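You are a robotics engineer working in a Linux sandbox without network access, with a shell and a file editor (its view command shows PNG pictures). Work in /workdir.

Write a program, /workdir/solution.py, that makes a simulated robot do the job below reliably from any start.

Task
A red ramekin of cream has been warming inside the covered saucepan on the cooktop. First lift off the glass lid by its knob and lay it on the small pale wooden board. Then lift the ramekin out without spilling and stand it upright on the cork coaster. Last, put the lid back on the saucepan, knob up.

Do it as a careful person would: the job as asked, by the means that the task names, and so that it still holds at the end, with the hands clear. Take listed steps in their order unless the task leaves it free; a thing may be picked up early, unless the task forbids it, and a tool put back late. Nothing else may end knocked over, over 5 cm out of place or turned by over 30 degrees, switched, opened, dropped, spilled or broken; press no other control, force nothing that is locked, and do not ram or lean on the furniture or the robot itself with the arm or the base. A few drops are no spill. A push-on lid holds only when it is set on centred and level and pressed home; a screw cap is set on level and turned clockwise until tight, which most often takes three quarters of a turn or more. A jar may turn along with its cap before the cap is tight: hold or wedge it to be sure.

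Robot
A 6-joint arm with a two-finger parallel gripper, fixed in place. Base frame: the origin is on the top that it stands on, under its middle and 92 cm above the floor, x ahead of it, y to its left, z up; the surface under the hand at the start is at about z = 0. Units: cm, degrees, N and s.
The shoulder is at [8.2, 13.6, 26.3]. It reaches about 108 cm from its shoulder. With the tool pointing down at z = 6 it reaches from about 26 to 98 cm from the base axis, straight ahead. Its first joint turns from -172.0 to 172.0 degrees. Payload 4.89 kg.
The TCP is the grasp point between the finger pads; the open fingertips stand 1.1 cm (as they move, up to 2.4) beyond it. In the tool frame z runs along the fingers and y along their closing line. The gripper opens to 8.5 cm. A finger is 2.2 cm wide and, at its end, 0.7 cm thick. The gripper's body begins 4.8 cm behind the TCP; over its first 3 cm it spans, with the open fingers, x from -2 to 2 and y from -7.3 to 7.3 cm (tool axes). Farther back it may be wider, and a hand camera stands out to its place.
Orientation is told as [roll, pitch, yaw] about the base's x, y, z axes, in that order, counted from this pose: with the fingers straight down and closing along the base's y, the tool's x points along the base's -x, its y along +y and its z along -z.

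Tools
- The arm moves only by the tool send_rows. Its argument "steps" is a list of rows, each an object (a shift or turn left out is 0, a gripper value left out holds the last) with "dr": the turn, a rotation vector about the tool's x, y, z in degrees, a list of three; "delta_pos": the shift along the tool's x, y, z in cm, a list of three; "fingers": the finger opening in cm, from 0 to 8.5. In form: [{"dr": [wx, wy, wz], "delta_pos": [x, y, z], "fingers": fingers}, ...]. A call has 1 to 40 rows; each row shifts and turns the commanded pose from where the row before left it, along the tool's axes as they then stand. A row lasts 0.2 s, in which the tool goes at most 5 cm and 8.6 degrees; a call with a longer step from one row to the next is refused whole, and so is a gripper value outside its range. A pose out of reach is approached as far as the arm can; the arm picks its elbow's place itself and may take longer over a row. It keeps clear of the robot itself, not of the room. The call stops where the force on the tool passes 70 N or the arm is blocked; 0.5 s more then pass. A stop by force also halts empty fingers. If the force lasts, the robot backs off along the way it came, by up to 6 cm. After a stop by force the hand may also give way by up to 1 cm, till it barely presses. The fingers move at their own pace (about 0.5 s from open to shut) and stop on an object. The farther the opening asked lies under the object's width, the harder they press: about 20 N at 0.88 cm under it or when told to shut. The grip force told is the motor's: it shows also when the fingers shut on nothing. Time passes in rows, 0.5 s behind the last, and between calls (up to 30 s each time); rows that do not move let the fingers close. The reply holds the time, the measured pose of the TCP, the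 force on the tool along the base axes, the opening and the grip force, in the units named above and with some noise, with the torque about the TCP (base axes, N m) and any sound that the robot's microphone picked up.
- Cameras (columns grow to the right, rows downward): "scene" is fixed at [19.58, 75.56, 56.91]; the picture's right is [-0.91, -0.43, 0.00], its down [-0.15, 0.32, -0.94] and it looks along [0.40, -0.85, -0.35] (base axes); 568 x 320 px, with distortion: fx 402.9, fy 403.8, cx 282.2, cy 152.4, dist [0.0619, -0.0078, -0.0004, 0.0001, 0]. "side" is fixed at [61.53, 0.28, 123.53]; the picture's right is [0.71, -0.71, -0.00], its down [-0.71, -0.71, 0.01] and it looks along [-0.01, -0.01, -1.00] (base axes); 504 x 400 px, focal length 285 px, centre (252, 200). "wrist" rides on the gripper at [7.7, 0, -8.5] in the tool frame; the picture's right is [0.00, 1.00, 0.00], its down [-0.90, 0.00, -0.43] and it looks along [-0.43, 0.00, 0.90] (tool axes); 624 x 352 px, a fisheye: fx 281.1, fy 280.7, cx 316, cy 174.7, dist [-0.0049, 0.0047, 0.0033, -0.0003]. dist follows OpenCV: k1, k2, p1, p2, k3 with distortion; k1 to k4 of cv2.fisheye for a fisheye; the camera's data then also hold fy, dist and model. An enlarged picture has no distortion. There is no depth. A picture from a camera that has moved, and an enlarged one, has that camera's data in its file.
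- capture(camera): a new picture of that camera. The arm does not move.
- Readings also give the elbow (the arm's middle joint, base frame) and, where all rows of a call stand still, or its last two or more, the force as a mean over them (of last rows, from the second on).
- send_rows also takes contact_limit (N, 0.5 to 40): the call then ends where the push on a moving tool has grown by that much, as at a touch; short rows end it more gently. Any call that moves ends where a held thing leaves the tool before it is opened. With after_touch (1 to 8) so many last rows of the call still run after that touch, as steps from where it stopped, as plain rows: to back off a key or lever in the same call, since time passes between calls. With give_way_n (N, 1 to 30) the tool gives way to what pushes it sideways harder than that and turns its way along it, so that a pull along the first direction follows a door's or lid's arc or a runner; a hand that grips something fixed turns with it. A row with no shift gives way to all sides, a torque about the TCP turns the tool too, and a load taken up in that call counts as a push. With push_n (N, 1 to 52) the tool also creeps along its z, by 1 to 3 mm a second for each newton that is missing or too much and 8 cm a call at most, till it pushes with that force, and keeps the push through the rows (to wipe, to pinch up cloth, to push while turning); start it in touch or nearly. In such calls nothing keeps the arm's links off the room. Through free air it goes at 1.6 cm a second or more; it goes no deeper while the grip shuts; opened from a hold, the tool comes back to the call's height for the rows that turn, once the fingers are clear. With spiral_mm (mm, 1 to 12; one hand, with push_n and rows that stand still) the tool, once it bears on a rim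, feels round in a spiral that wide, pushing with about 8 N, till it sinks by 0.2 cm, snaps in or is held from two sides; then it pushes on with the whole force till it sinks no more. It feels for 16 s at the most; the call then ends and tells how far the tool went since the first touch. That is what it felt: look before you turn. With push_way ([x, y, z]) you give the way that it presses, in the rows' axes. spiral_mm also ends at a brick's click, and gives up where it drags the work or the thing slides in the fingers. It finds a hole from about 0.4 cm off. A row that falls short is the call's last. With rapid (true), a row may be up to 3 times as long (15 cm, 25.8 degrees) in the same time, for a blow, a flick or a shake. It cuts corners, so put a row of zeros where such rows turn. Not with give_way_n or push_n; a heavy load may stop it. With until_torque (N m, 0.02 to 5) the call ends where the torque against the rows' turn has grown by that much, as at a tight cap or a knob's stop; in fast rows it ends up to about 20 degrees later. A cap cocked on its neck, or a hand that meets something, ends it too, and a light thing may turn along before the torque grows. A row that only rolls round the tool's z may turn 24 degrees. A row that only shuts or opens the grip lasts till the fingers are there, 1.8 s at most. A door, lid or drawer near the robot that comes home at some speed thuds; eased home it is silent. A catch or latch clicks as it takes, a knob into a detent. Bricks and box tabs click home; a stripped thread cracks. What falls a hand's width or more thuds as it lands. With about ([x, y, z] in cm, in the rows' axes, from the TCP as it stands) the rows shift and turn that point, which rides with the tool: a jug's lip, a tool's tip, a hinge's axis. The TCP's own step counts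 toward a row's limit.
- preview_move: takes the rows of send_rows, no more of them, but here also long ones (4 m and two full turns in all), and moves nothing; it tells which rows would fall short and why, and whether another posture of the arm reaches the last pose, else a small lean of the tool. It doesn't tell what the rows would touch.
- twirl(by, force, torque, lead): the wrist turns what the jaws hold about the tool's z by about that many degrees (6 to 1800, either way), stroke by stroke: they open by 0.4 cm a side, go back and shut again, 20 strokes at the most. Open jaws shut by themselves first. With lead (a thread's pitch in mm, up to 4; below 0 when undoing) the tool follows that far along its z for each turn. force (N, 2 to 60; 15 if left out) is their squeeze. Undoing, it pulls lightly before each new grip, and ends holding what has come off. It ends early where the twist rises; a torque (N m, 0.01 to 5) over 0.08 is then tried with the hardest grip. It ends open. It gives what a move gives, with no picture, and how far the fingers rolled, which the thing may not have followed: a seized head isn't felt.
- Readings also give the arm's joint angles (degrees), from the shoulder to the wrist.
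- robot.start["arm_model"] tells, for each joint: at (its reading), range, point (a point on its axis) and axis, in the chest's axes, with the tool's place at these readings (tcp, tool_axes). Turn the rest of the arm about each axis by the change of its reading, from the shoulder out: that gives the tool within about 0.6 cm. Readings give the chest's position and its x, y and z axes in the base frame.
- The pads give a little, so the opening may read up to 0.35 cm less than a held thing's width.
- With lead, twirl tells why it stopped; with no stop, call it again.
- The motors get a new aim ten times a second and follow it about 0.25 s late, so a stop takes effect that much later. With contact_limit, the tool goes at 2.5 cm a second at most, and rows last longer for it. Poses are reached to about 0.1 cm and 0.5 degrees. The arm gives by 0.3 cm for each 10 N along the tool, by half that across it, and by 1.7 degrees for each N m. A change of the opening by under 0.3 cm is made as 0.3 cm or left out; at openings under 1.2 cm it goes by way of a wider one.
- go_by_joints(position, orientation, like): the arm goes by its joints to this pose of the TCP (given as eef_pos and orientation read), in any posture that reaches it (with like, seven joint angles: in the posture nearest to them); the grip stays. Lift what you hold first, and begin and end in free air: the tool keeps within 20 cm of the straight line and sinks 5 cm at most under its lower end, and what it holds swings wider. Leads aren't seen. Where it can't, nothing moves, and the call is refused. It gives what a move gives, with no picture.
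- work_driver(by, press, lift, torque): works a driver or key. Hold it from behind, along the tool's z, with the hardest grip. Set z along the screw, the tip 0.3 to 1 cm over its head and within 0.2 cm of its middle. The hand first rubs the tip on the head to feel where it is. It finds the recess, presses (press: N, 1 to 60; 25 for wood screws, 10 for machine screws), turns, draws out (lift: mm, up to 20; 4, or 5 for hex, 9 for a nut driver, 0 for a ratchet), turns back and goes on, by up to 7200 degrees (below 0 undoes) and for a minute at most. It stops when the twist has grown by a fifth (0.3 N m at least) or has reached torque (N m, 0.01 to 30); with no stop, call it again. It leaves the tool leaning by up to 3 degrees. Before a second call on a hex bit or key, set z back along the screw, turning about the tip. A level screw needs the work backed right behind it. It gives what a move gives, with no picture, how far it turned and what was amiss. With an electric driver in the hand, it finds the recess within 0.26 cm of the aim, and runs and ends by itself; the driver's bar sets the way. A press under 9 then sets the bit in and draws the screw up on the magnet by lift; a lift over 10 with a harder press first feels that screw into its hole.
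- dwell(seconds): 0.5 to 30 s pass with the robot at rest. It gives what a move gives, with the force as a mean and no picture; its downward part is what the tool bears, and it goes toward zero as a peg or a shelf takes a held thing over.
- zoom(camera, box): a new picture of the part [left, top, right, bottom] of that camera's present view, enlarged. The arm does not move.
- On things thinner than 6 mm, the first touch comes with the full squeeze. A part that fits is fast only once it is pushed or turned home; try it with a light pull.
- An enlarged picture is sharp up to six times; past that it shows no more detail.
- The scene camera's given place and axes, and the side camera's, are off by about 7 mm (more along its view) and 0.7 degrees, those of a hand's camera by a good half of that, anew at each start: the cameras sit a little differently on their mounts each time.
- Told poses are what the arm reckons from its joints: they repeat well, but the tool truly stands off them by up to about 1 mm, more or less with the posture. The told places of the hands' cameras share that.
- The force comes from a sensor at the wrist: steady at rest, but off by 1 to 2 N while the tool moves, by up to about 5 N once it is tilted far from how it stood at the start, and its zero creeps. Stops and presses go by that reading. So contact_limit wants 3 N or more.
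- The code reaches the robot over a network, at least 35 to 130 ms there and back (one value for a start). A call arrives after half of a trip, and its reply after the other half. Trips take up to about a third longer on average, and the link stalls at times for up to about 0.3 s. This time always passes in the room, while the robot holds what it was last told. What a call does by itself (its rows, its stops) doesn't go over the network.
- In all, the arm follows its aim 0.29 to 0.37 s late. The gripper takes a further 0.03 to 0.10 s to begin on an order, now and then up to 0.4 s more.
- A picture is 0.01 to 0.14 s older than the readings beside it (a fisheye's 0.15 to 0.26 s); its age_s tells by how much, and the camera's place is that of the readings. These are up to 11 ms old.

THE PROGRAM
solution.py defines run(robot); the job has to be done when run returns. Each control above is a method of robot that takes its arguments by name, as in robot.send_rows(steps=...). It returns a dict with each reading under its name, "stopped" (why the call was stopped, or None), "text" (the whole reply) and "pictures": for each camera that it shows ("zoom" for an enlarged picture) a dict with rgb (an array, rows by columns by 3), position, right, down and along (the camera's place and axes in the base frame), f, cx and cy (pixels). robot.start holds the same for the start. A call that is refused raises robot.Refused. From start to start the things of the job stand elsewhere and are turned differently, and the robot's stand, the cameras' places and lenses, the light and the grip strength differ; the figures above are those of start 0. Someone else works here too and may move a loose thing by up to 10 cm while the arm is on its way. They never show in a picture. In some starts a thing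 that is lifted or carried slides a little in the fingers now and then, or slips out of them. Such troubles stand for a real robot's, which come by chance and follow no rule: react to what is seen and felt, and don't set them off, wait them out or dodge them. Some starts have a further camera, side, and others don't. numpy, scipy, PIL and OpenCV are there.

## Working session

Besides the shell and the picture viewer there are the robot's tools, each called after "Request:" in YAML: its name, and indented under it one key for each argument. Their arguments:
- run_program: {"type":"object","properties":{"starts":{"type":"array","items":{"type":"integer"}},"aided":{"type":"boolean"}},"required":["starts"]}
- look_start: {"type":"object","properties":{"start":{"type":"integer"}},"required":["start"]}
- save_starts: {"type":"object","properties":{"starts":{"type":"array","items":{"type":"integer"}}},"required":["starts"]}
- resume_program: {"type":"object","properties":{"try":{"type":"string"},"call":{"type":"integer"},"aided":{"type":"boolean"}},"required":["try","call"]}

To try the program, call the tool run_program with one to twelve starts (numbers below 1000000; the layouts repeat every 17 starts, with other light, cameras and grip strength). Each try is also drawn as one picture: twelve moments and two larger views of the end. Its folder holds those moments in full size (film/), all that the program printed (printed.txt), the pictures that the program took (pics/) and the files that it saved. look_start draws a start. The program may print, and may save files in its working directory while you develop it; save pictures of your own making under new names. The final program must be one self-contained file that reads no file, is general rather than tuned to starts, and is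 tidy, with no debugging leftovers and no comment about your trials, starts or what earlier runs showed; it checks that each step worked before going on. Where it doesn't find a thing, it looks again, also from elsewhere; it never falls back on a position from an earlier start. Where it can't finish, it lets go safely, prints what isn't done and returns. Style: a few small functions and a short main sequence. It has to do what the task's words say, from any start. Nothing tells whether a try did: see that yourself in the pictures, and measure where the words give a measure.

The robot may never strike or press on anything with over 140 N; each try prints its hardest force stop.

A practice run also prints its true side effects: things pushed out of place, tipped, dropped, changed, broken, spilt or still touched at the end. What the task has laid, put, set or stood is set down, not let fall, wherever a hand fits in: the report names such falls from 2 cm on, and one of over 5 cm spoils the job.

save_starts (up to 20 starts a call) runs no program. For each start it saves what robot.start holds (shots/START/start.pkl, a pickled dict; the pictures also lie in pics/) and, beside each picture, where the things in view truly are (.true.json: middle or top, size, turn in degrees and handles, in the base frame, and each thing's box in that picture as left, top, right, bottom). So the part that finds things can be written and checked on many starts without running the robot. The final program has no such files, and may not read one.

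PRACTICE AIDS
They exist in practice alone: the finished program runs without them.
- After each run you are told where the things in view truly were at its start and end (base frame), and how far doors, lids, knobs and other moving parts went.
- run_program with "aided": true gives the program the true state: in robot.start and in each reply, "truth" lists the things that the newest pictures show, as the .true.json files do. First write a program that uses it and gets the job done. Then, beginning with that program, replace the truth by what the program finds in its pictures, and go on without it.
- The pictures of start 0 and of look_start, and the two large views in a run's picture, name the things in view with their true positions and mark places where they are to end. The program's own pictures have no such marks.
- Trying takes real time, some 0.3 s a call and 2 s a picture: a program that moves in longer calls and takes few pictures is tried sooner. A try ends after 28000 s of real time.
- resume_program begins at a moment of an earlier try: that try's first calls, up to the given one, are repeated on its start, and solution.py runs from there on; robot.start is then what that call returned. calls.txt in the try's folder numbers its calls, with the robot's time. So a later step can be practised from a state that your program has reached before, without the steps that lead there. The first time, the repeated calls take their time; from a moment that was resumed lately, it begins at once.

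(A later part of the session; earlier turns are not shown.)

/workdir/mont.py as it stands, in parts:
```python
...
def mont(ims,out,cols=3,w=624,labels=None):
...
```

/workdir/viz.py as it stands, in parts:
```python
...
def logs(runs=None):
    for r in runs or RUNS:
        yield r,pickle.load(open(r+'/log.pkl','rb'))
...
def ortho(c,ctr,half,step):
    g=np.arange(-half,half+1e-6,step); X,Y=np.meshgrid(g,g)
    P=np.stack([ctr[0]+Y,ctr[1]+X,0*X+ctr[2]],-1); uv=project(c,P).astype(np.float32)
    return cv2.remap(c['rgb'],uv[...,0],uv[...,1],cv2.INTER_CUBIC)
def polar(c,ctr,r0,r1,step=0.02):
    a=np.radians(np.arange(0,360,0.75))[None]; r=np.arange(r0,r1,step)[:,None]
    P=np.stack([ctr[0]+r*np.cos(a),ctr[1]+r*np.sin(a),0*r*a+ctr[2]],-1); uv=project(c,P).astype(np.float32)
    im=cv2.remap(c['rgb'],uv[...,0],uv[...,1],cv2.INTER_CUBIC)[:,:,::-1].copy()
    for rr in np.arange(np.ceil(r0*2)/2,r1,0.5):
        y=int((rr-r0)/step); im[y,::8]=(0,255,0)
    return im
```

View /workdir/a.png

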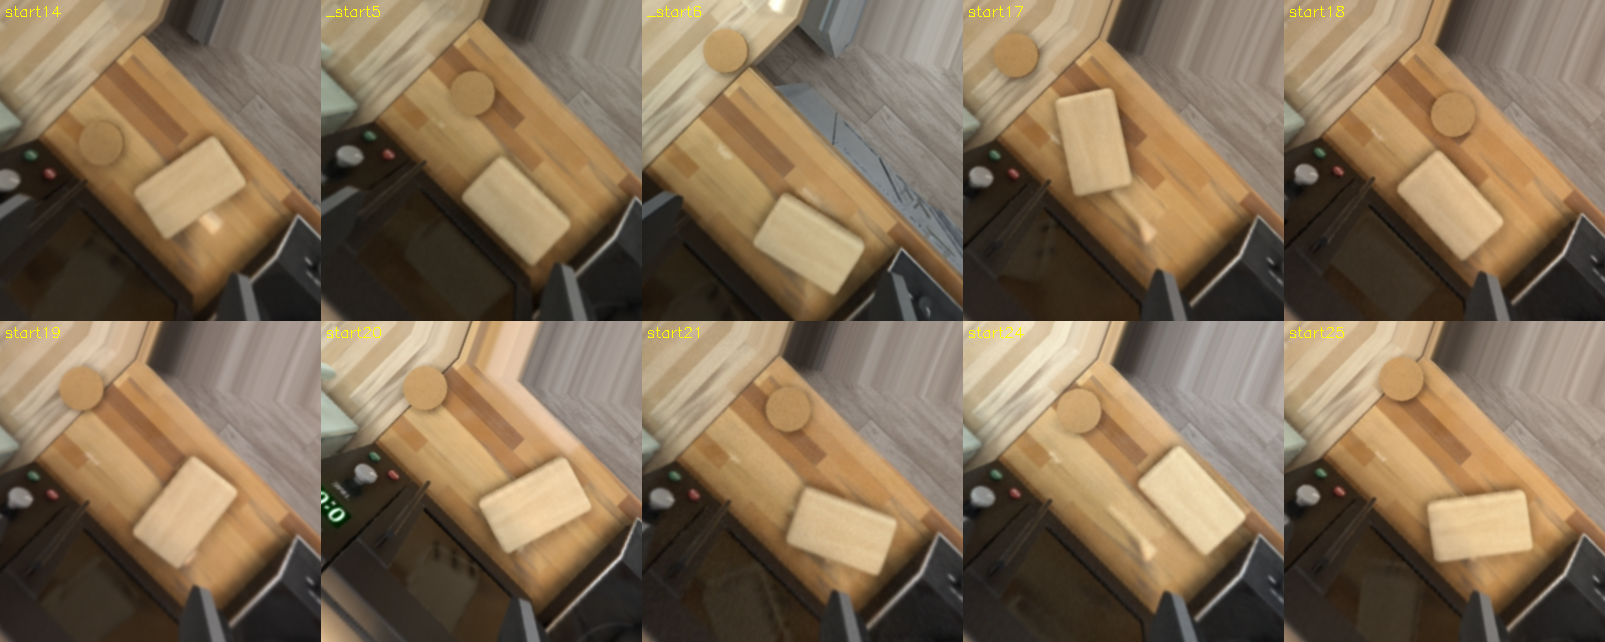

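```bash
cd /workdir && ls && cat vis.py && cat aided1.py
```

```text
a.png
aided1.py
b.png
devlib.py
lg.py
m_scene0.png
m_scene1.png
m_side0.png
m_side1.png
m_wrist0.png
m_wrist1.png
mont.py
mounts.pkl
pics
runs
shots
solution.py
start0
t1.py
t2.py
t3.py
t4.py
t5.py
t6.py
t7.py
t8.py
tr.py
vis.py
viz.py
from collections import namedtuple

import cv2
import numpy as np
from scipy.optimize import least_squares
from scipy.signal import fftconvolve
from scipy.spatial.transform import Rotation

UP = np.array([0.0, 0.0, 1.0])
LEVEL = np.eye(3)
Shape = namedtuple('Shape', 'name points normals edges turns')
Pose = namedtuple('Pose', 'centre axes score')


def rot(vector):
    return Rotation.from_rotvec(vector, degrees=True).as_matrix()


def circle(name, radius, edges=(0.0,)):
    angle = np.linspace(0, 2 * np.pi, 168, endpoint=False)
    normals = np.stack([np.cos(angle), np.sin(angle), 0 * angle], 1)
    return Shape(name, radius * normals, normals, edges, [0])


def rectangles(name, length, width, middles, corner, turns):
    points, normals = [], []
    for turn, out, side in ((0, length, width), (90, width, length), (180, length, width), (270, width, length)):
        axes = rot(turn * UP)
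        for along in np.linspace(corner - side / 2, side / 2 - corner, int(3 * side) + 6):
            points += [axes @ [out / 2, along, 0] + [0, middle, 0] for middle in middles]
            normals += [axes[:, 0]] * len(middles)
    return Shape(name, np.array(points), np.array(normals), (0.0,), turns)


LID = circle('lid', 8.62, (-0.38, 0.38))
KNOB = circle('knob', 2.0)
PAN = circle('saucepan', 8.9)
RAMEKIN = circle('ramekin', 3.91, (-0.17, 0.17))
COASTER = circle('coaster', 4.6)
BOARD = rectangles('board', 19.8, 11.8, [0], 1.0, range(0, 180, 4))
PADS = rectangles('finger pads', 3.5, 0.55, [-4.73, 4.73], 0.15, [0])
PADS_IN_TOOL = Pose(np.array([1.1, 0.0, -0.88]), rot([0, 90, 0]), 1)


class View:
    def __init__(self, picture, tcp, axes, mount=None):
        self.lens, self.tcp, self.axes, self.mount = picture, tcp, axes, mount or PADS_IN_TOOL
        self.image = cv2.GaussianBlur(np.log(picture['rgb'].astype(np.float32) + 20), (0, 0), 0.8)

    def pixels(self, points):
        lens = self.lens
        local = ((points - self.tcp) @ self.axes - PADS_IN_TOOL.centre) @ PADS_IN_TOOL.axes
        points = (local @ self.mount.axes.T + self.mount.centre) @ self.axes.T + self.tcp
        local = (points - lens['position']) @ np.array([lens['right'], lens['down'], lens['along']]).T
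        across = np.linalg.norm(local[..., :2], axis=-1, keepdims=True) + 1e-9
        angle = np.arctan2(across, local[..., 2:])
        angle = angle * np.polyval([*lens['dist'][::-1], 1], angle ** 2)
        return local[..., :2] / across * angle * [lens['f'], lens['fy']] + [lens['cx'], lens['cy']]

    def colours(self, points):
        return cv2.remap(self.image, self.pixels(points).astype(np.float32), None, cv2.INTER_LINEAR,
                         borderMode=cv2.BORDER_REPLICATE)


def grid(centre, axes, cells, step):
    ticks = np.arange(-cells, cells + 1) * step
    return centre + ticks[:, None, None] * axes[:, 0] + ticks[None, :, None] * axes[:, 1]


def match(view, shape, centre, plane, reach, step=0.2, floor=0.02, avoid=None):
    size = int(np.linalg.norm(shape.points, axis=1).max() / step) + 4
    places = grid(centre, plane, int(reach / step) + size, step)
    dx, dy = np.gradient(cv2.GaussianBlur(view.colours(places), (0, 0), 0.8), axis=(0, 1))
    field = ((dx + 1j * dy) ** 2).sum(-1)
    field /= np.abs(field) + floor ** 2
    best = Pose(centre, plane, -1)
    for turn in shape.turns:
        axes = rot(turn * UP)
        normals = shape.normals @ axes.T
        kernel = np.zeros((2 * size + 1, 2 * size + 1), complex)
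        for edge in shape.edges:
            cells = size - np.round((shape.points @ axes.T + edge * normals) / step).astype(int)
            np.add.at(kernel, (cells[:, 0], cells[:, 1]), (normals[:, 0] - 1j * normals[:, 1]) ** 2)
        scores = fftconvolve(field, kernel, 'valid').real / len(normals) / len(shape.edges)
        if avoid is not None: scores[np.linalg.norm((places[size:-size,size:-size]-avoid)[...,:2],axis=-1)<3]=-1
        i, j = np.unravel_index(scores.argmax(), scores.shape)
        if scores[i, j] > best.score:
            best = Pose(places[i + size, j + size], plane @ axes, scores[i, j])
    return best


def outline(shape, pose):
    return pose.centre + shape.points @ pose.axes.T


def trace(view, shape, pose, reach):
    points, normals = outline(shape, pose), shape.normals @ pose.axes.T
    shifts = np.arange(-reach, reach + 0.01, 0.02)

    def colours(offset):
        return view.colours(points[:, None] + (shifts + offset)[:, None] * normals[:, None])

    contrast = np.prod([np.linalg.norm(colours(edge + 0.06) - colours(edge - 0.06), axis=-1)
                        for edge in shape.edges], 0)
    found = points + shifts[contrast.argmax(1), None] * normals
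    pixels = view.pixels(found)
    tangent = view.pixels(found + 0.01 * np.cross(pose.axes[:, 2], normals)) - pixels
    return pixels, tangent[:, ::-1] * [1, -1] / np.linalg.norm(tangent, axis=1, keepdims=True)


def refine(view, shape, guess, spread, reaches=(0.6, 0.35, 0.2, 0.2)):
    def changed(change):
        return Pose(guess.centre + (change * spread)[:3], rot((change * spread)[3:]) @ guess.axes, guess.score)

    def misfit(change, pixels, across):
        return np.r_[((view.pixels(outline(shape, changed(change))) - pixels) * across).sum(1), change]

    change = np.zeros(6)
    for reach in reaches:
        traced = trace(view, shape, changed(change), reach)
        change = least_squares(misfit, change, args=traced, loss='cauchy', f_scale=3 * reach).x
    return changed(change)


def calibrate(view, turn=0.4):
    centre, plane = view.tcp + view.axes @ PADS_IN_TOOL.centre, view.axes @ PADS_IN_TOOL.axes
    rough = max((match(view, PADS, centre + depth * plane[:, 2], plane, 2.5, 0.08) for depth in np.arange(-1.2, 1.3, 0.15)),
                key=lambda pose: pose.score)
    pads = refine(view, PADS, rough, np.array([1, 1, 1, turn, turn, turn]), (0.2, 0.12, 0.12))
    return Pose((pads.centre - view.tcp) @ view.axes, view.axes.T @ pads.axes, pads.score)
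import numpy as np, cv2, pickle
from scipy.spatial.transform import Rotation as Rot
_f=open('dbg.txt','w')
def print(*a): _f.write(' '.join(map(str,a))+'\n'); _f.flush()
R0=np.diag([-1.,1,-1])
def rot(v): return Rot.from_rotvec(v,degrees=True).as_matrix()
def pose_of(r): return np.array(r['eef_pos'],float), Rot.from_euler('xyz',r['orientation'],degrees=True).as_matrix()@R0
def att(yaw,lean=0): return rot([0,0,yaw])@rot([0,-lean,0])@R0
NAMES=['saucepan lid','wooden trivet','ramekin','cork coaster','saucepan']
class Arm:
    def __init__(s,robot):
        s.robot=robot; s.r=robot.start; s.log=[]; s.truth={}; s.held=None; s.take(robot.start)
    def T(s,n): return np.array(s.truth[n]['centre'])
    def take(s,r):
        if 'eef_pos' in r: s.r=r; s.p,s.R=pose_of(r)
        for t in r.get('truth',[]) or []:
            n=t['name']
            if n in NAMES and n in s.truth and n!=s.held and np.linalg.norm(np.subtract(t['centre'],s.truth[n]['centre']))>0.25:
                print('   !!',n,s.truth[n]['centre'],'->',t['centre'],t['yaw'],t['tilt'],'t',r['time_s'],'tcp',s.p)
            s.truth[n]=t
        return r
    def move(s,p,R=None,step=3.,turn=6.,**kw):
        R=s.R if R is None else R; p=np.array(p,float)
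        w=Rot.from_matrix(s.R.T@R).as_rotvec(degrees=True)
        n=int(max(1,np.ceil(np.linalg.norm(p-s.p)/step*1.5),np.ceil(np.linalg.norm(w)/turn*1.5)))
        u=np.linspace(0,1,n+1); f=np.diff(u*u*(3-2*u)); Rc=s.R; rows=[]
        for k in f:
            rows.append({'delta_pos':(Rc.T@(p-s.p)*k).tolist(),'dr':(w*k).tolist()}); Rc=Rc@rot(w*k)
        for i in range(0,n,40):
            r=s.take(s.robot.send_rows(steps=rows[i:i+40],**kw))
            if r['stopped']: break
        h=''
        if s.held: h='inhand %s tilt %s'%((s.R.T@(s.T(s.held)-s.p)).round(1),s.truth[s.held]['tilt'])
        extra=[l for l in r['text'].split('\n') if 'sound' in l or 'heard' in l]
        print('mv',p.round(1),'err',(s.p-p).round(2),'F',r['ft_force'],'w',r['gripper_width'],'elb',r['joint angles'][3],h,r['stopped'] or '',extra or '')
        return r
    def grip(s,w):
        r=s.take(s.robot.send_rows(steps=[{'fingers':w}])); print('grip',r['gripper_width'],r['grasp_force'],r['ft_force'],r['wrist_torque']); return r
    def cap(s,tag,c='wrist'):
        r=s.take(s.robot.capture(camera=c)); s.log.append((tag,r['pictures'][c],s.p,s.R,dict(s.truth),s.r['gripper_width'])); return r['pictures'][c]
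    def zoom_at(s,tag,P,half):
        c=s.robot.start['pictures']['scene']; d=P-c['position']; z=d@c['along']; x=c['cx']+c['f']*(d@c['right'])/z; y=c['cy']+c['f']*(d@c['down'])/z; h=half*c['f']/z
        try:
            r=s.take(s.robot.zoom(camera='scene',box=[int(max(0,x-h)),int(max(0,y-h)),int(min(568,x+h)),int(min(320,y+h))])); s.log.append((tag,r['pictures']['zoom'],s.p,s.R,dict(s.truth),0))
        except Exception as e: print(e)
    def save(s): pickle.dump(s.log,open('log.pkl','wb'))
def polar(p):
    d=p[:2]-[6,0]; r=np.hypot(*d); return r,np.degrees(np.arctan2(d[1],d[0]))-np.degrees(np.arcsin(13.3/r))
def at(p,z,back=0):
    h=np.radians(polar(p)[1]); return np.array([p[0]-back*np.cos(h),p[1]-back*np.sin(h),z])
def job(a):
    a.move([48,-8,38],att(-20)); a.cap('survey'); a.move([72,14,36],att(0)); a.cap('survey2')
    L='saucepan lid'; M='ramekin'
    k=a.T(L); r,h=polar(k); lean=np.clip(r-85.5,0,12)
    a.move(at(k,33,14),att(h,lean)); a.cap('lid_far'); k=a.T(L)
    for t in (-90,0,90,0):
        a.move(at(k,26,3),att(h,lean)@rot([0,0,t]),turn=8.5); a.cap('cal%d'%t); k=a.T(L)
    a.move(at(k,22.5)); a.cap('lid_near'); k=a.T(L)
    a.move(at(k,20.55),step=1,contact_limit=5); a.grip(0); a.held=L; a.cap('lid_grip')
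    a.move(at(k,23),step=1); a.cap('lid_lift')
    a.move(at(k,33,14)); b=a.T('wooden trivet')
    a.move(at(b,33),att(-45,lean)); a.cap('board_high'); b=a.T('wooden trivet')
    def free(b):
        d=a.T('microwave door') if 'microwave door' in a.truth else a.T('saucepan')*0+[70.9,-11.4,0]
        v=np.array([1,-1,0])/2**.5; gap=(d-b)@v-1
        return b-v*np.clip(11-gap,0,3)
    a.move(at(free(b),18)); a.cap('board_mid'); b=a.T('wooden trivet')
    a.move(at(free(b),11)); a.cap('board_low'); b=a.T('wooden trivet')
    a.move(at(free(b),7.5),step=0.5,contact_limit=4); a.grip(7); a.held=None
    a.move(at(a.p,17)); a.cap('lid_laid'); a.move(at(a.p,33)); a.grip(8.5); a.cap('lid_laid_high')
    k=a.T(M); r,h=polar(k); lean=np.clip(r-85.5,0,12)
    a.move(at(k,33,14),att(h,lean)); a.cap('ram_far'); k=a.T(M)
    st=360/14; y0=a.truth[M]['yaw']; yaw=h+(y0-h+st/2)%st-st/2
    a.move(at(k,21,1),att(yaw,lean)); a.cap('ram_high'); k=a.T(M)
    a.move(at(k,13.5)); a.cap('ram_near'); k=a.T(M)
    a.move(at(k,12.6),step=1)
    a.move(at(k,9.7),step=0.5,contact_limit=4); a.cap('ram_around'); a.grip(0); a.held=M; a.cap('ram_grip')
    a.move(at(k,12),step=1); print(a.robot.dwell(seconds=0.5)['mean force'])
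    a.move(at(k,21,1),step=2); a.cap('ram_lift')
    a.move(at(k,31,14)); c=a.T('cork coaster')
    a.move(at(c,31),att(-45,lean)); a.cap('coaster_high'); c=a.T('cork coaster')
    a.move(at(c,18)); a.cap('coaster_mid'); c=a.T('cork coaster')
    a.move(at(c,7),step=1.5,contact_limit=5); a.cap('coaster_low'); c=a.T('cork coaster')
    a.move(at(c,3),step=0.4,contact_limit=3); a.grip(8.5); a.held=None
    a.move(at(a.p,8),step=1); a.move(at(a.p,15)); a.cap('ram_stood'); a.move(at(a.p,33)); a.cap('ram_stood_high')
    p=a.T('saucepan')+[-5.9,5.9,0]; r,h=polar(p); lean=np.clip(r-85.5,0,12)
    k=a.T(L); a.move(at(k,33),att(-45,lean)); a.cap('lid2_high'); k=a.T(L)
    a.move(at(k,14)); a.cap('lid2_near'); k=a.T(L)
    a.move(at(k,k[2]+2.85),step=1,contact_limit=5); a.grip(0); a.held=L; a.cap('lid2_grip')
    a.move(at(k,12),step=1); a.move(at(k,33))
    a.move(at(p,33,14),att(h,lean)); a.cap('pan_far')
    a.move(at(p,28,4)); a.cap('pan_mid')
    y=np.radians(a.truth['saucepan']['yaw']); p=a.T('saucepan')-8.33*np.array([np.cos(y),np.sin(y),0])
    o=a.T(L)-a.p; o[2]=0
    a.move(at(p-o,23.5)); a.cap('pan_near')
    a.move(at(p-o,19),step=0.4,contact_limit=4); a.grip(7); a.held=None
    a.move(at(a.p,25,1)); a.cap('lid_back'); a.move(at(a.p,33,14)); a.cap('end')
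    for n in NAMES: print(n,a.truth[n]['centre'],a.truth[n]['tilt'])
def run(robot):
    a=Arm(robot)
    try: job(a)
    finally: a.save()
```

```bash
cd /workdir && cat viz.py tr.py mont.py lg.py t6.py t7.py; ls runs; nproc; free -g
```

```text
import numpy as np,cv2,glob,pickle
from mont import mont
RUNS=sorted(glob.glob('runs/00[34]_*'))
def logs(runs=None):
    for r in runs or RUNS:
        yield r,pickle.load(open(r+'/log.pkl','rb'))
def project(c,P):
    d=P-c['position']; x,y,z=d@c['right'],d@c['down'],d@c['along']
    r=np.hypot(x,y)+1e-9; t=np.arctan2(r,z); k=c['dist']
    s=t*(1+k[0]*t**2+k[1]*t**4+k[2]*t**6+k[3]*t**8)/r
    return np.stack([c['cx']+c['f']*x*s,c['cy']+c['fy']*y*s],-1)
def ortho(c,ctr,half,step):
    g=np.arange(-half,half+1e-6,step); X,Y=np.meshgrid(g,g)
    P=np.stack([ctr[0]+Y,ctr[1]+X,0*X+ctr[2]],-1); uv=project(c,P).astype(np.float32)
    return cv2.remap(c['rgb'],uv[...,0],uv[...,1],cv2.INTER_CUBIC)
def polar(c,ctr,r0,r1,step=0.02):
    a=np.radians(np.arange(0,360,0.75))[None]; r=np.arange(r0,r1,step)[:,None]
    P=np.stack([ctr[0]+r*np.cos(a),ctr[1]+r*np.sin(a),0*r*a+ctr[2]],-1); uv=project(c,P).astype(np.float32)
    im=cv2.remap(c['rgb'],uv[...,0],uv[...,1],cv2.INTER_CUBIC)[:,:,::-1].copy()
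    for rr in np.arange(np.ceil(r0*2)/2,r1,0.5):
        y=int((rr-r0)/step); im[y,::8]=(0,255,0)
    return im
import json,glob,pickle,sys
import numpy as np
def truth(s):
    d={}
    for f in glob.glob(f'shots/{s}/pics/*.true.json'):
        for t in json.load(open(f))['things']: d.setdefault(t['name'],t)
    return d
def start(s): return pickle.load(open(f'shots/{s}/start.pkl','rb'))
if __name__=='__main__':
  for s in (map(int,sys.argv[1:]) if len(sys.argv)>1 else range(17)):
    st=start(s); print('==',s,st['eef_pos'],st['orientation'],st['joint angles'],{c:(p['position'].tolist(),p['rgb'].shape,p['f']) for c,p in st['pictures'].items()})
    for n,t in truth(s).items():
        if 'dial' in n: continue
        print('   ',n,t['centre'],t.get('size'),t.get('yaw'),t.get('foot_top_z'),t.get('handles'))
import sys,cv2,numpy as np,os
def mont(ims,out,cols=3,w=624,labels=None):
    t=[]
    for i,im in enumerate(ims):
        if isinstance(im,str):
            lab=os.path.basename(im); im=cv2.imread(im)
        else: lab=labels[i] if labels else str(i)
        im=cv2.resize(im,(w,int(im.shape[0]*w/im.shape[1])),interpolation=cv2.INTER_AREA if im.shape[1]>w else cv2.INTER_CUBIC).copy()
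        cv2.putText(im,lab,(4,16),0,0.5,(0,255,255),1); t.append(im)
    rows=[]
    for i in range(0,len(t),cols):
        r=t[i:i+cols]; h=max(x.shape[0] for x in r)
        r=[np.pad(x,((0,h-x.shape[0]),(0,0),(0,0))) for x in r]
        rows.append(np.pad(np.hstack(r),((0,0),(0,w*(cols-len(r))),(0,0))))
    cv2.imwrite(out,np.vstack(rows))
if __name__=='__main__':
    mont(sys.argv[4:],sys.argv[1],int(sys.argv[2]),int(sys.argv[3]))
import pickle,sys,cv2
from mont import mont
def load(run): return pickle.load(open(f'runs/{run}/log.pkl','rb'))
if __name__=='__main__':
    out,cols,w,runs,tags=sys.argv[1],int(sys.argv[2]),int(sys.argv[3]),sys.argv[4].split(','),sys.argv[5].split(',')
    ims=[];labs=[]
    for r in runs:
        for e in load(r):
            if e[0] in tags or tags==['all']: ims.append(e[1]['rgb'][:,:,::-1]); labs.append(r[4:]+' '+e[0])
    mont(ims,out,cols,w,labs)
from vis import *
from viz import logs
import pickle,sys
np.set_printoptions(linewidth=220,suppress=True)
def C(e,n,z): c=e[4][n]['centre']; return np.array([c[0],c[1],z])
def V(e,m=None): return View(e[1],e[2],e[3],m)
FREE=np.array([2,2,2,10,10,0.])
if __name__=='__main__':
  M={}
  for turn in (0,0.4):
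    A=[]
    for r,L in logs():
        D={e[0]:e for e in L}
        ms=[calibrate(V(D[t]),turn) for t in ('survey','survey' if 'survey2' not in D else 'survey2','lid_far')]; m=ms[0]; M[r]=m
        out=[]
        for tag,sh,n,z in [('lid_far',LID,'saucepan lid',16.0),('lid_near',LID,'saucepan lid',16.0),('ram_high',RAMEKIN,'ramekin',10.9),('ram_near',RAMEKIN,'ramekin',10.9),('ram_grip',RAMEKIN,'ramekin',10.9)]:
            e=D[tag]; v=V(e,m); p=refine(v,sh,match(v,sh,C(e,n,z),LEVEL,3),FREE)
            out+=list(p.centre-C(e,n,z))+list(np.degrees(p.axes[:2,2]))
            if 'grip' in tag: out.append(round(float((e[3].T@(p.centre-e[2]))[1]),2))
        A.append(out)
        if turn: print(r[-7:],(m.centre-PADS_IN_TOOL.centre).round(2),np.ptp([x.centre for x in ms],axis=0).round(2),Rotation.from_matrix(m.axes@PADS_IN_TOOL.axes.T).as_rotvec(degrees=True).round(2),[round(x.score,2).item() for x in ms],out[-1])
    A=np.array(A); print(turn); print(np.c_[A.mean(0)[:25].reshape(5,5),A.std(0)[:25].reshape(5,5)].round(2),A[:,-1].mean(),A[:,-1].std())
  pickle.dump(M,open('mounts.pkl','wb'))
from t6 import *
import time
M={r:calibrate(V(L[0]),0) for r,L in logs()}; pickle.dump(M,open('mounts.pkl','wb'))
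LD='saucepan lid'
def ctr(e,n,D):
    if n=='P': return C(D['cal0'],LD,15.9)
    t=e[4][n]; z={LD:-1.7,'ramekin':2.1,'wooden trivet':1.3,'cork coaster':0.4}[n]
    return np.array(t['centre'])+z*UP
tests=[('survey',BOARD,'wooden trivet',40),('survey2',BOARD,'wooden trivet',40),('survey',COASTER,'cork coaster',40),('lid_laid_high',COASTER,'cork coaster',40),('survey2',LID,LD,40),('lid_far',LID,LD,14),
('board_high',BOARD,'wooden trivet',14),('board_mid',BOARD,'wooden trivet',14),('board_low',BOARD,'wooden trivet',14),('lid_laid_high',BOARD,'wooden trivet',14),('lid_laid_high',LID,LD,14),('lid_laid',LID,LD,14),('lid2_near',LID,LD,14),
('ram_far',RAMEKIN,'ramekin',14),('ram_high',RAMEKIN,'ramekin',14),('ram_near',RAMEKIN,'ramekin',14),('ram_far',PAN,'P',14),('ram_high',PAN,'P',14),('coaster_high',COASTER,'cork coaster',14),('coaster_mid',COASTER,'cork coaster',14),('coaster_low',COASTER,'cork coaster',14),('ram_stood',RAMEKIN,'ramekin',14),('ram_stood_high',RAMEKIN,'ramekin',14),('pan_far',PAN,'P',14),('pan_mid',PAN,'P',14),('lid_back',LID,LD,14),('end',LID,LD,14)]
if __name__=='__main__':
 ALL=list(logs())
 for tag,sh,n,reach in tests:
    S=[];F=[];E=[];t0=time.time()
    for r,L in ALL:
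        D={e[0]:e for e in L}
        if tag not in D: continue
        if ('stood' in tag and D[tag][4]['ramekin']['centre'][2]>5) or (tag in('lid_back','end','pan_mid','pan_far') and D[tag][4][LD]['centre'][2]<10): continue
        e=D[tag]; v=V(e,M[r]); c=ctr(e,n,D)
        m=match(v,sh,c,LEVEL,1.5); f=match(v,sh,c if reach<20 else np.r_[e[2][:2],c[2]],LEVEL,reach,avoid=c); p=refine(v,sh,m,np.array([2,2,0,0,0,10.*(sh is BOARD)]))
        S.append(m.score);F.append(f.score);E.append(p.centre-c)
    E=np.array(E)
    print('%-15s %-8s true min %.2f med %.2f  false max %.2f med %.2f  margin %.2f'%(tag,sh.name,min(S),np.median(S),max(F),np.median(F),min(np.subtract(S,F))),'bias',E.mean(0)[:2].round(2),'max',np.abs(E).max(0)[:2].round(2),'%.1fs'%((time.time()-t0)/len(S)))
002_start0
003_start14
003_start5
003_start6
004_start17
004_start18
004_start19
004_start20
004_start21
004_start24
004_start25
004_start26
004_start27
004_start28
004_start29
004_start30
2
               total        used        free      shared  buff/cache   available
Mem:               3           0           3           0           0           3
Swap:              0           0           0
```

```bash
cd /workdir && python3 lg.py a.png 3 624 004_start21 survey,survey2,lid_far,board_high,board_mid,lid_laid_high,ram_far,ram_high,coaster_high,coaster_mid,pan_far,pan_mid; cat start0/pics/000_wrist.true.json 2>/dev/null | head -c 3000; cat shots/0/pics/*scene*.true.json | head -c 4000
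```

```text
{"time_s": 0.0, "things": [{"name": "saucepan lid", "centre": [91.0, 20.8, 17.7], "size": [18.0, 18.0, 5.8], "yaw": -45.0, "tilt": 0, "foot_top_z": [14.8, 20.7], "handles": [[91.0, 20.8, 20.1]], "box": [54, 178, 144, 223]}, {"name": "wooden trivet", "centre": [51.3, -10.7, 1.5], "size": [20.0, 12.0, 3.0], "yaw": -168.0, "tilt": 0, "foot_top_z": [0.0, 3.0], "box": [276, 211, 357, 249]}, {"name": "ramekin", "centre": [91.0, 20.8, 8.8], "size": [8.2, 8.0, 4.2], "yaw": -45.0, "tilt": 0, "foot_top_z": [6.7, 10.9], "box": [90, 211, 117, 217]}, {"name": "cork coaster", "centre": [33.8, -26.9, 0.4], "size": [9.2, 9.2, 0.8], "yaw": 179.0, "tilt": 0, "foot_top_z": [0.0, 0.8], "box": [380, 209, 415, 228]}, {"name": "saucepan", "centre": [96.9, 14.9, 11.1], "size": [34.4, 17.8, 9.7], "yaw": -45.0, "tilt": 0, "foot_top_z": [6.2, 15.9], "handles": [[104.6, 7.2, 14.7]], "box": [58, 159, 147, 260]}, {"name": "microwave door", "centre": [70.9, -11.4, 13.7], "handles": [[57.9, -18.6, 13.5]], "moves": "turns", "axis": [0.0, 0.0, -1.0], "pivot": [82.5, 1.2, 0.0], "now": 0.0, "shut_open": [0.0, 95.0], "box": [183, 122, 310, 225]}, {"name": "microwave time dial", "centre": [53.7, -25.6, 14.0], "handles": [[53.5, -25.3, 14.0]], "moves": "turns", "axis": [0.71, -0.71, 0.0], "pivot": [54.6, -26.4, 14.0], "now": 0.0, "shut_open": [0.0, 240.0], "box": [324, 158, 335, 169]}]}
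```

View /workdir/a.png

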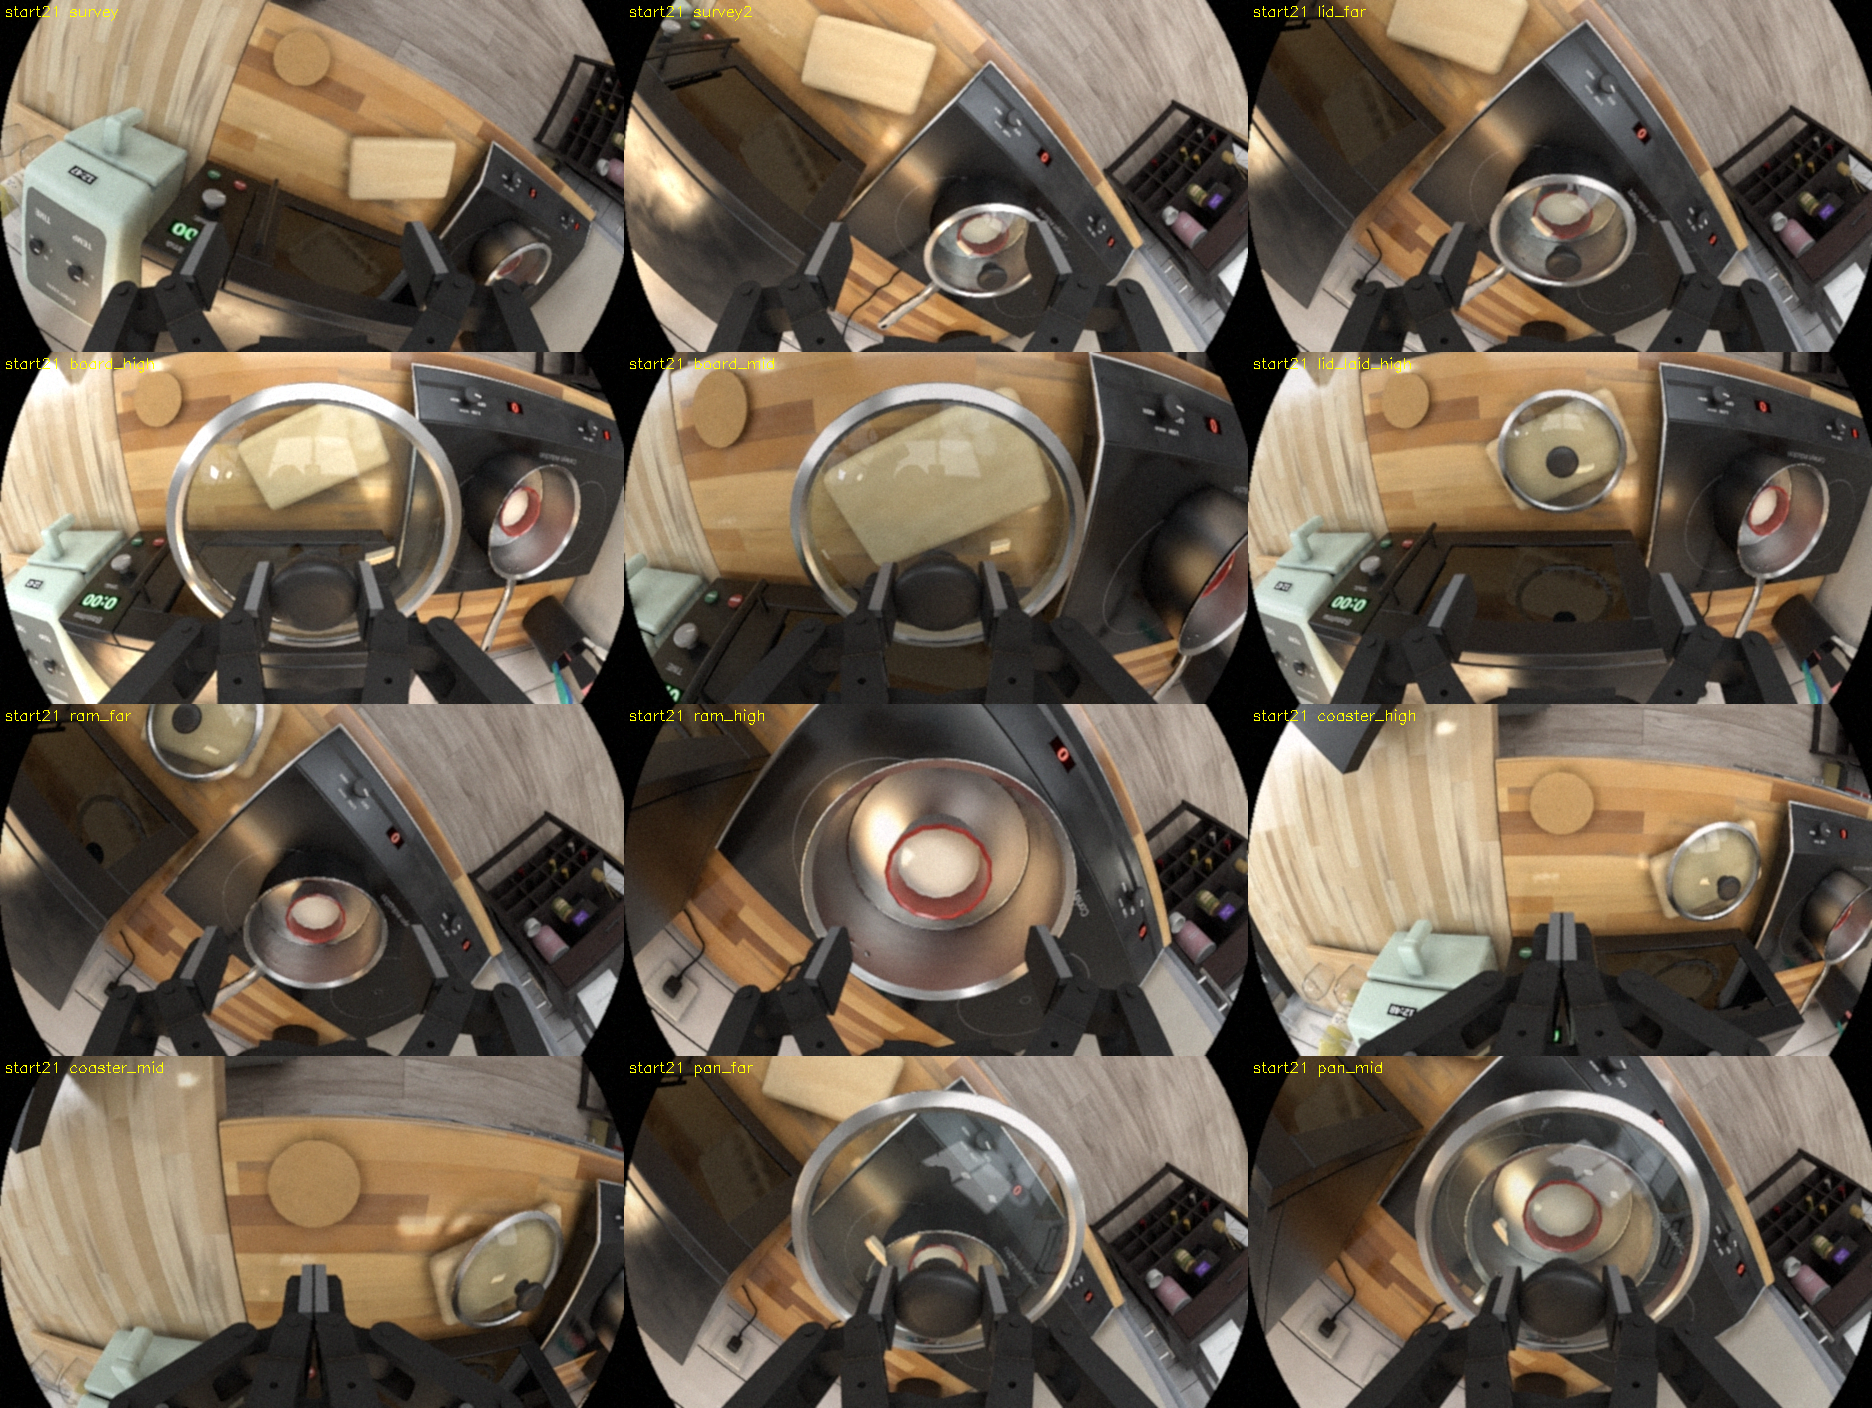

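```bash
cd /workdir && cat > t9.py <<'E'
from viz import *
import sys
ims=[];labs=[]
for tag in sys.argv[2].split(','):
  for r,L in logs():
    D={e[0]:e for e in L}; e=D[tag]; n=sys.argv[1]; c=np.array(e[4][n]['centre']); c[2]*=2
    ims.append(ortho(e[1],c,float(sys.argv[3]),float(sys.argv[3])/100)[:,:,::-1]); labs.append(r[-2:]+tag)
mont(ims,'a.png',10,190,labs)
E
python3 t9.py 'cork coaster' survey,lid_laid_high,coaster_high,coaster_mid 12
```

```text
(no output)
```

View /workdir/a.png

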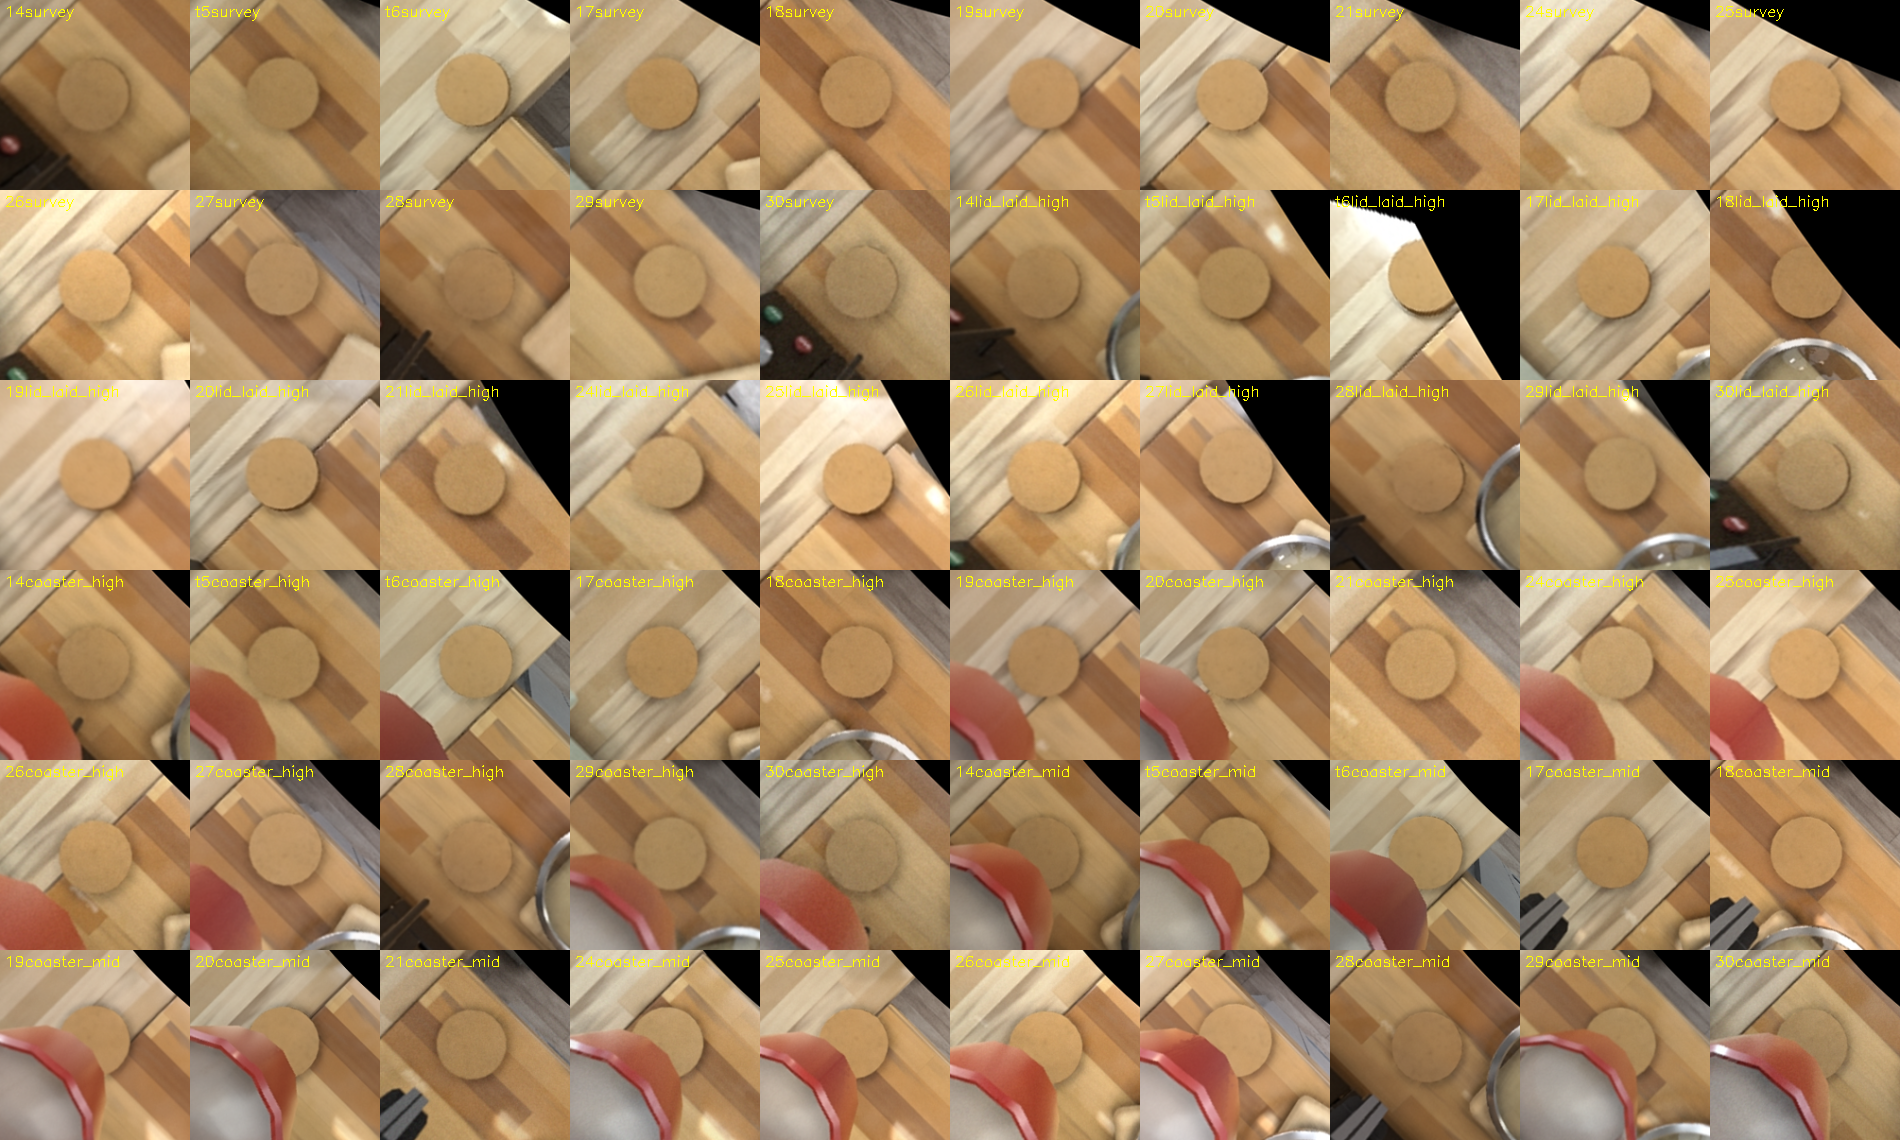

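```bash
cd /workdir && cat > t10.py <<'E'
from viz import *
ims=[];labs=[]
for r,L in list(logs())[1:13:2]:
  D={e[0]:e for e in L}
  for tag in ('ram_far','ram_high','pan_mid'):
    e=D[tag]; c=np.array(D['cal0'][4]['saucepan lid']['centre']); c[2]=15.9
    ims.append(polar(e[1],c,7,10.5)); labs.append(r[-2:]+tag)
mont(ims,'a.png',3,600,labs)
E
python3 t10.py; python3 t6.py | tail -7
```

```text
start30 [ 0.56  0.6  -0.2 ] [0.02 0.01 0.04] [-0.05 -0.08  0.76] [0.91, 0.95, 0.91] 0.01
0.4
[[-0.1   0.05 -0.08  1.43  0.14  0.09  0.1   0.12  0.26  0.24]
 [-0.02 -0.04  0.01  0.4  -0.6   0.06  0.05  0.06  0.44  0.29]
 [-0.08 -0.01  0.05  1.29 -0.19  0.06  0.06  0.08  0.32  0.31]
 [-0.05 -0.02 -0.02 -0.   -0.41  0.05  0.06  0.07  0.27  0.25]
 [-0.    0.03 -0.06 -1.11 -0.02  0.08  0.05  0.05  0.75  0.18]] 0.026 0.034985711369071804
```

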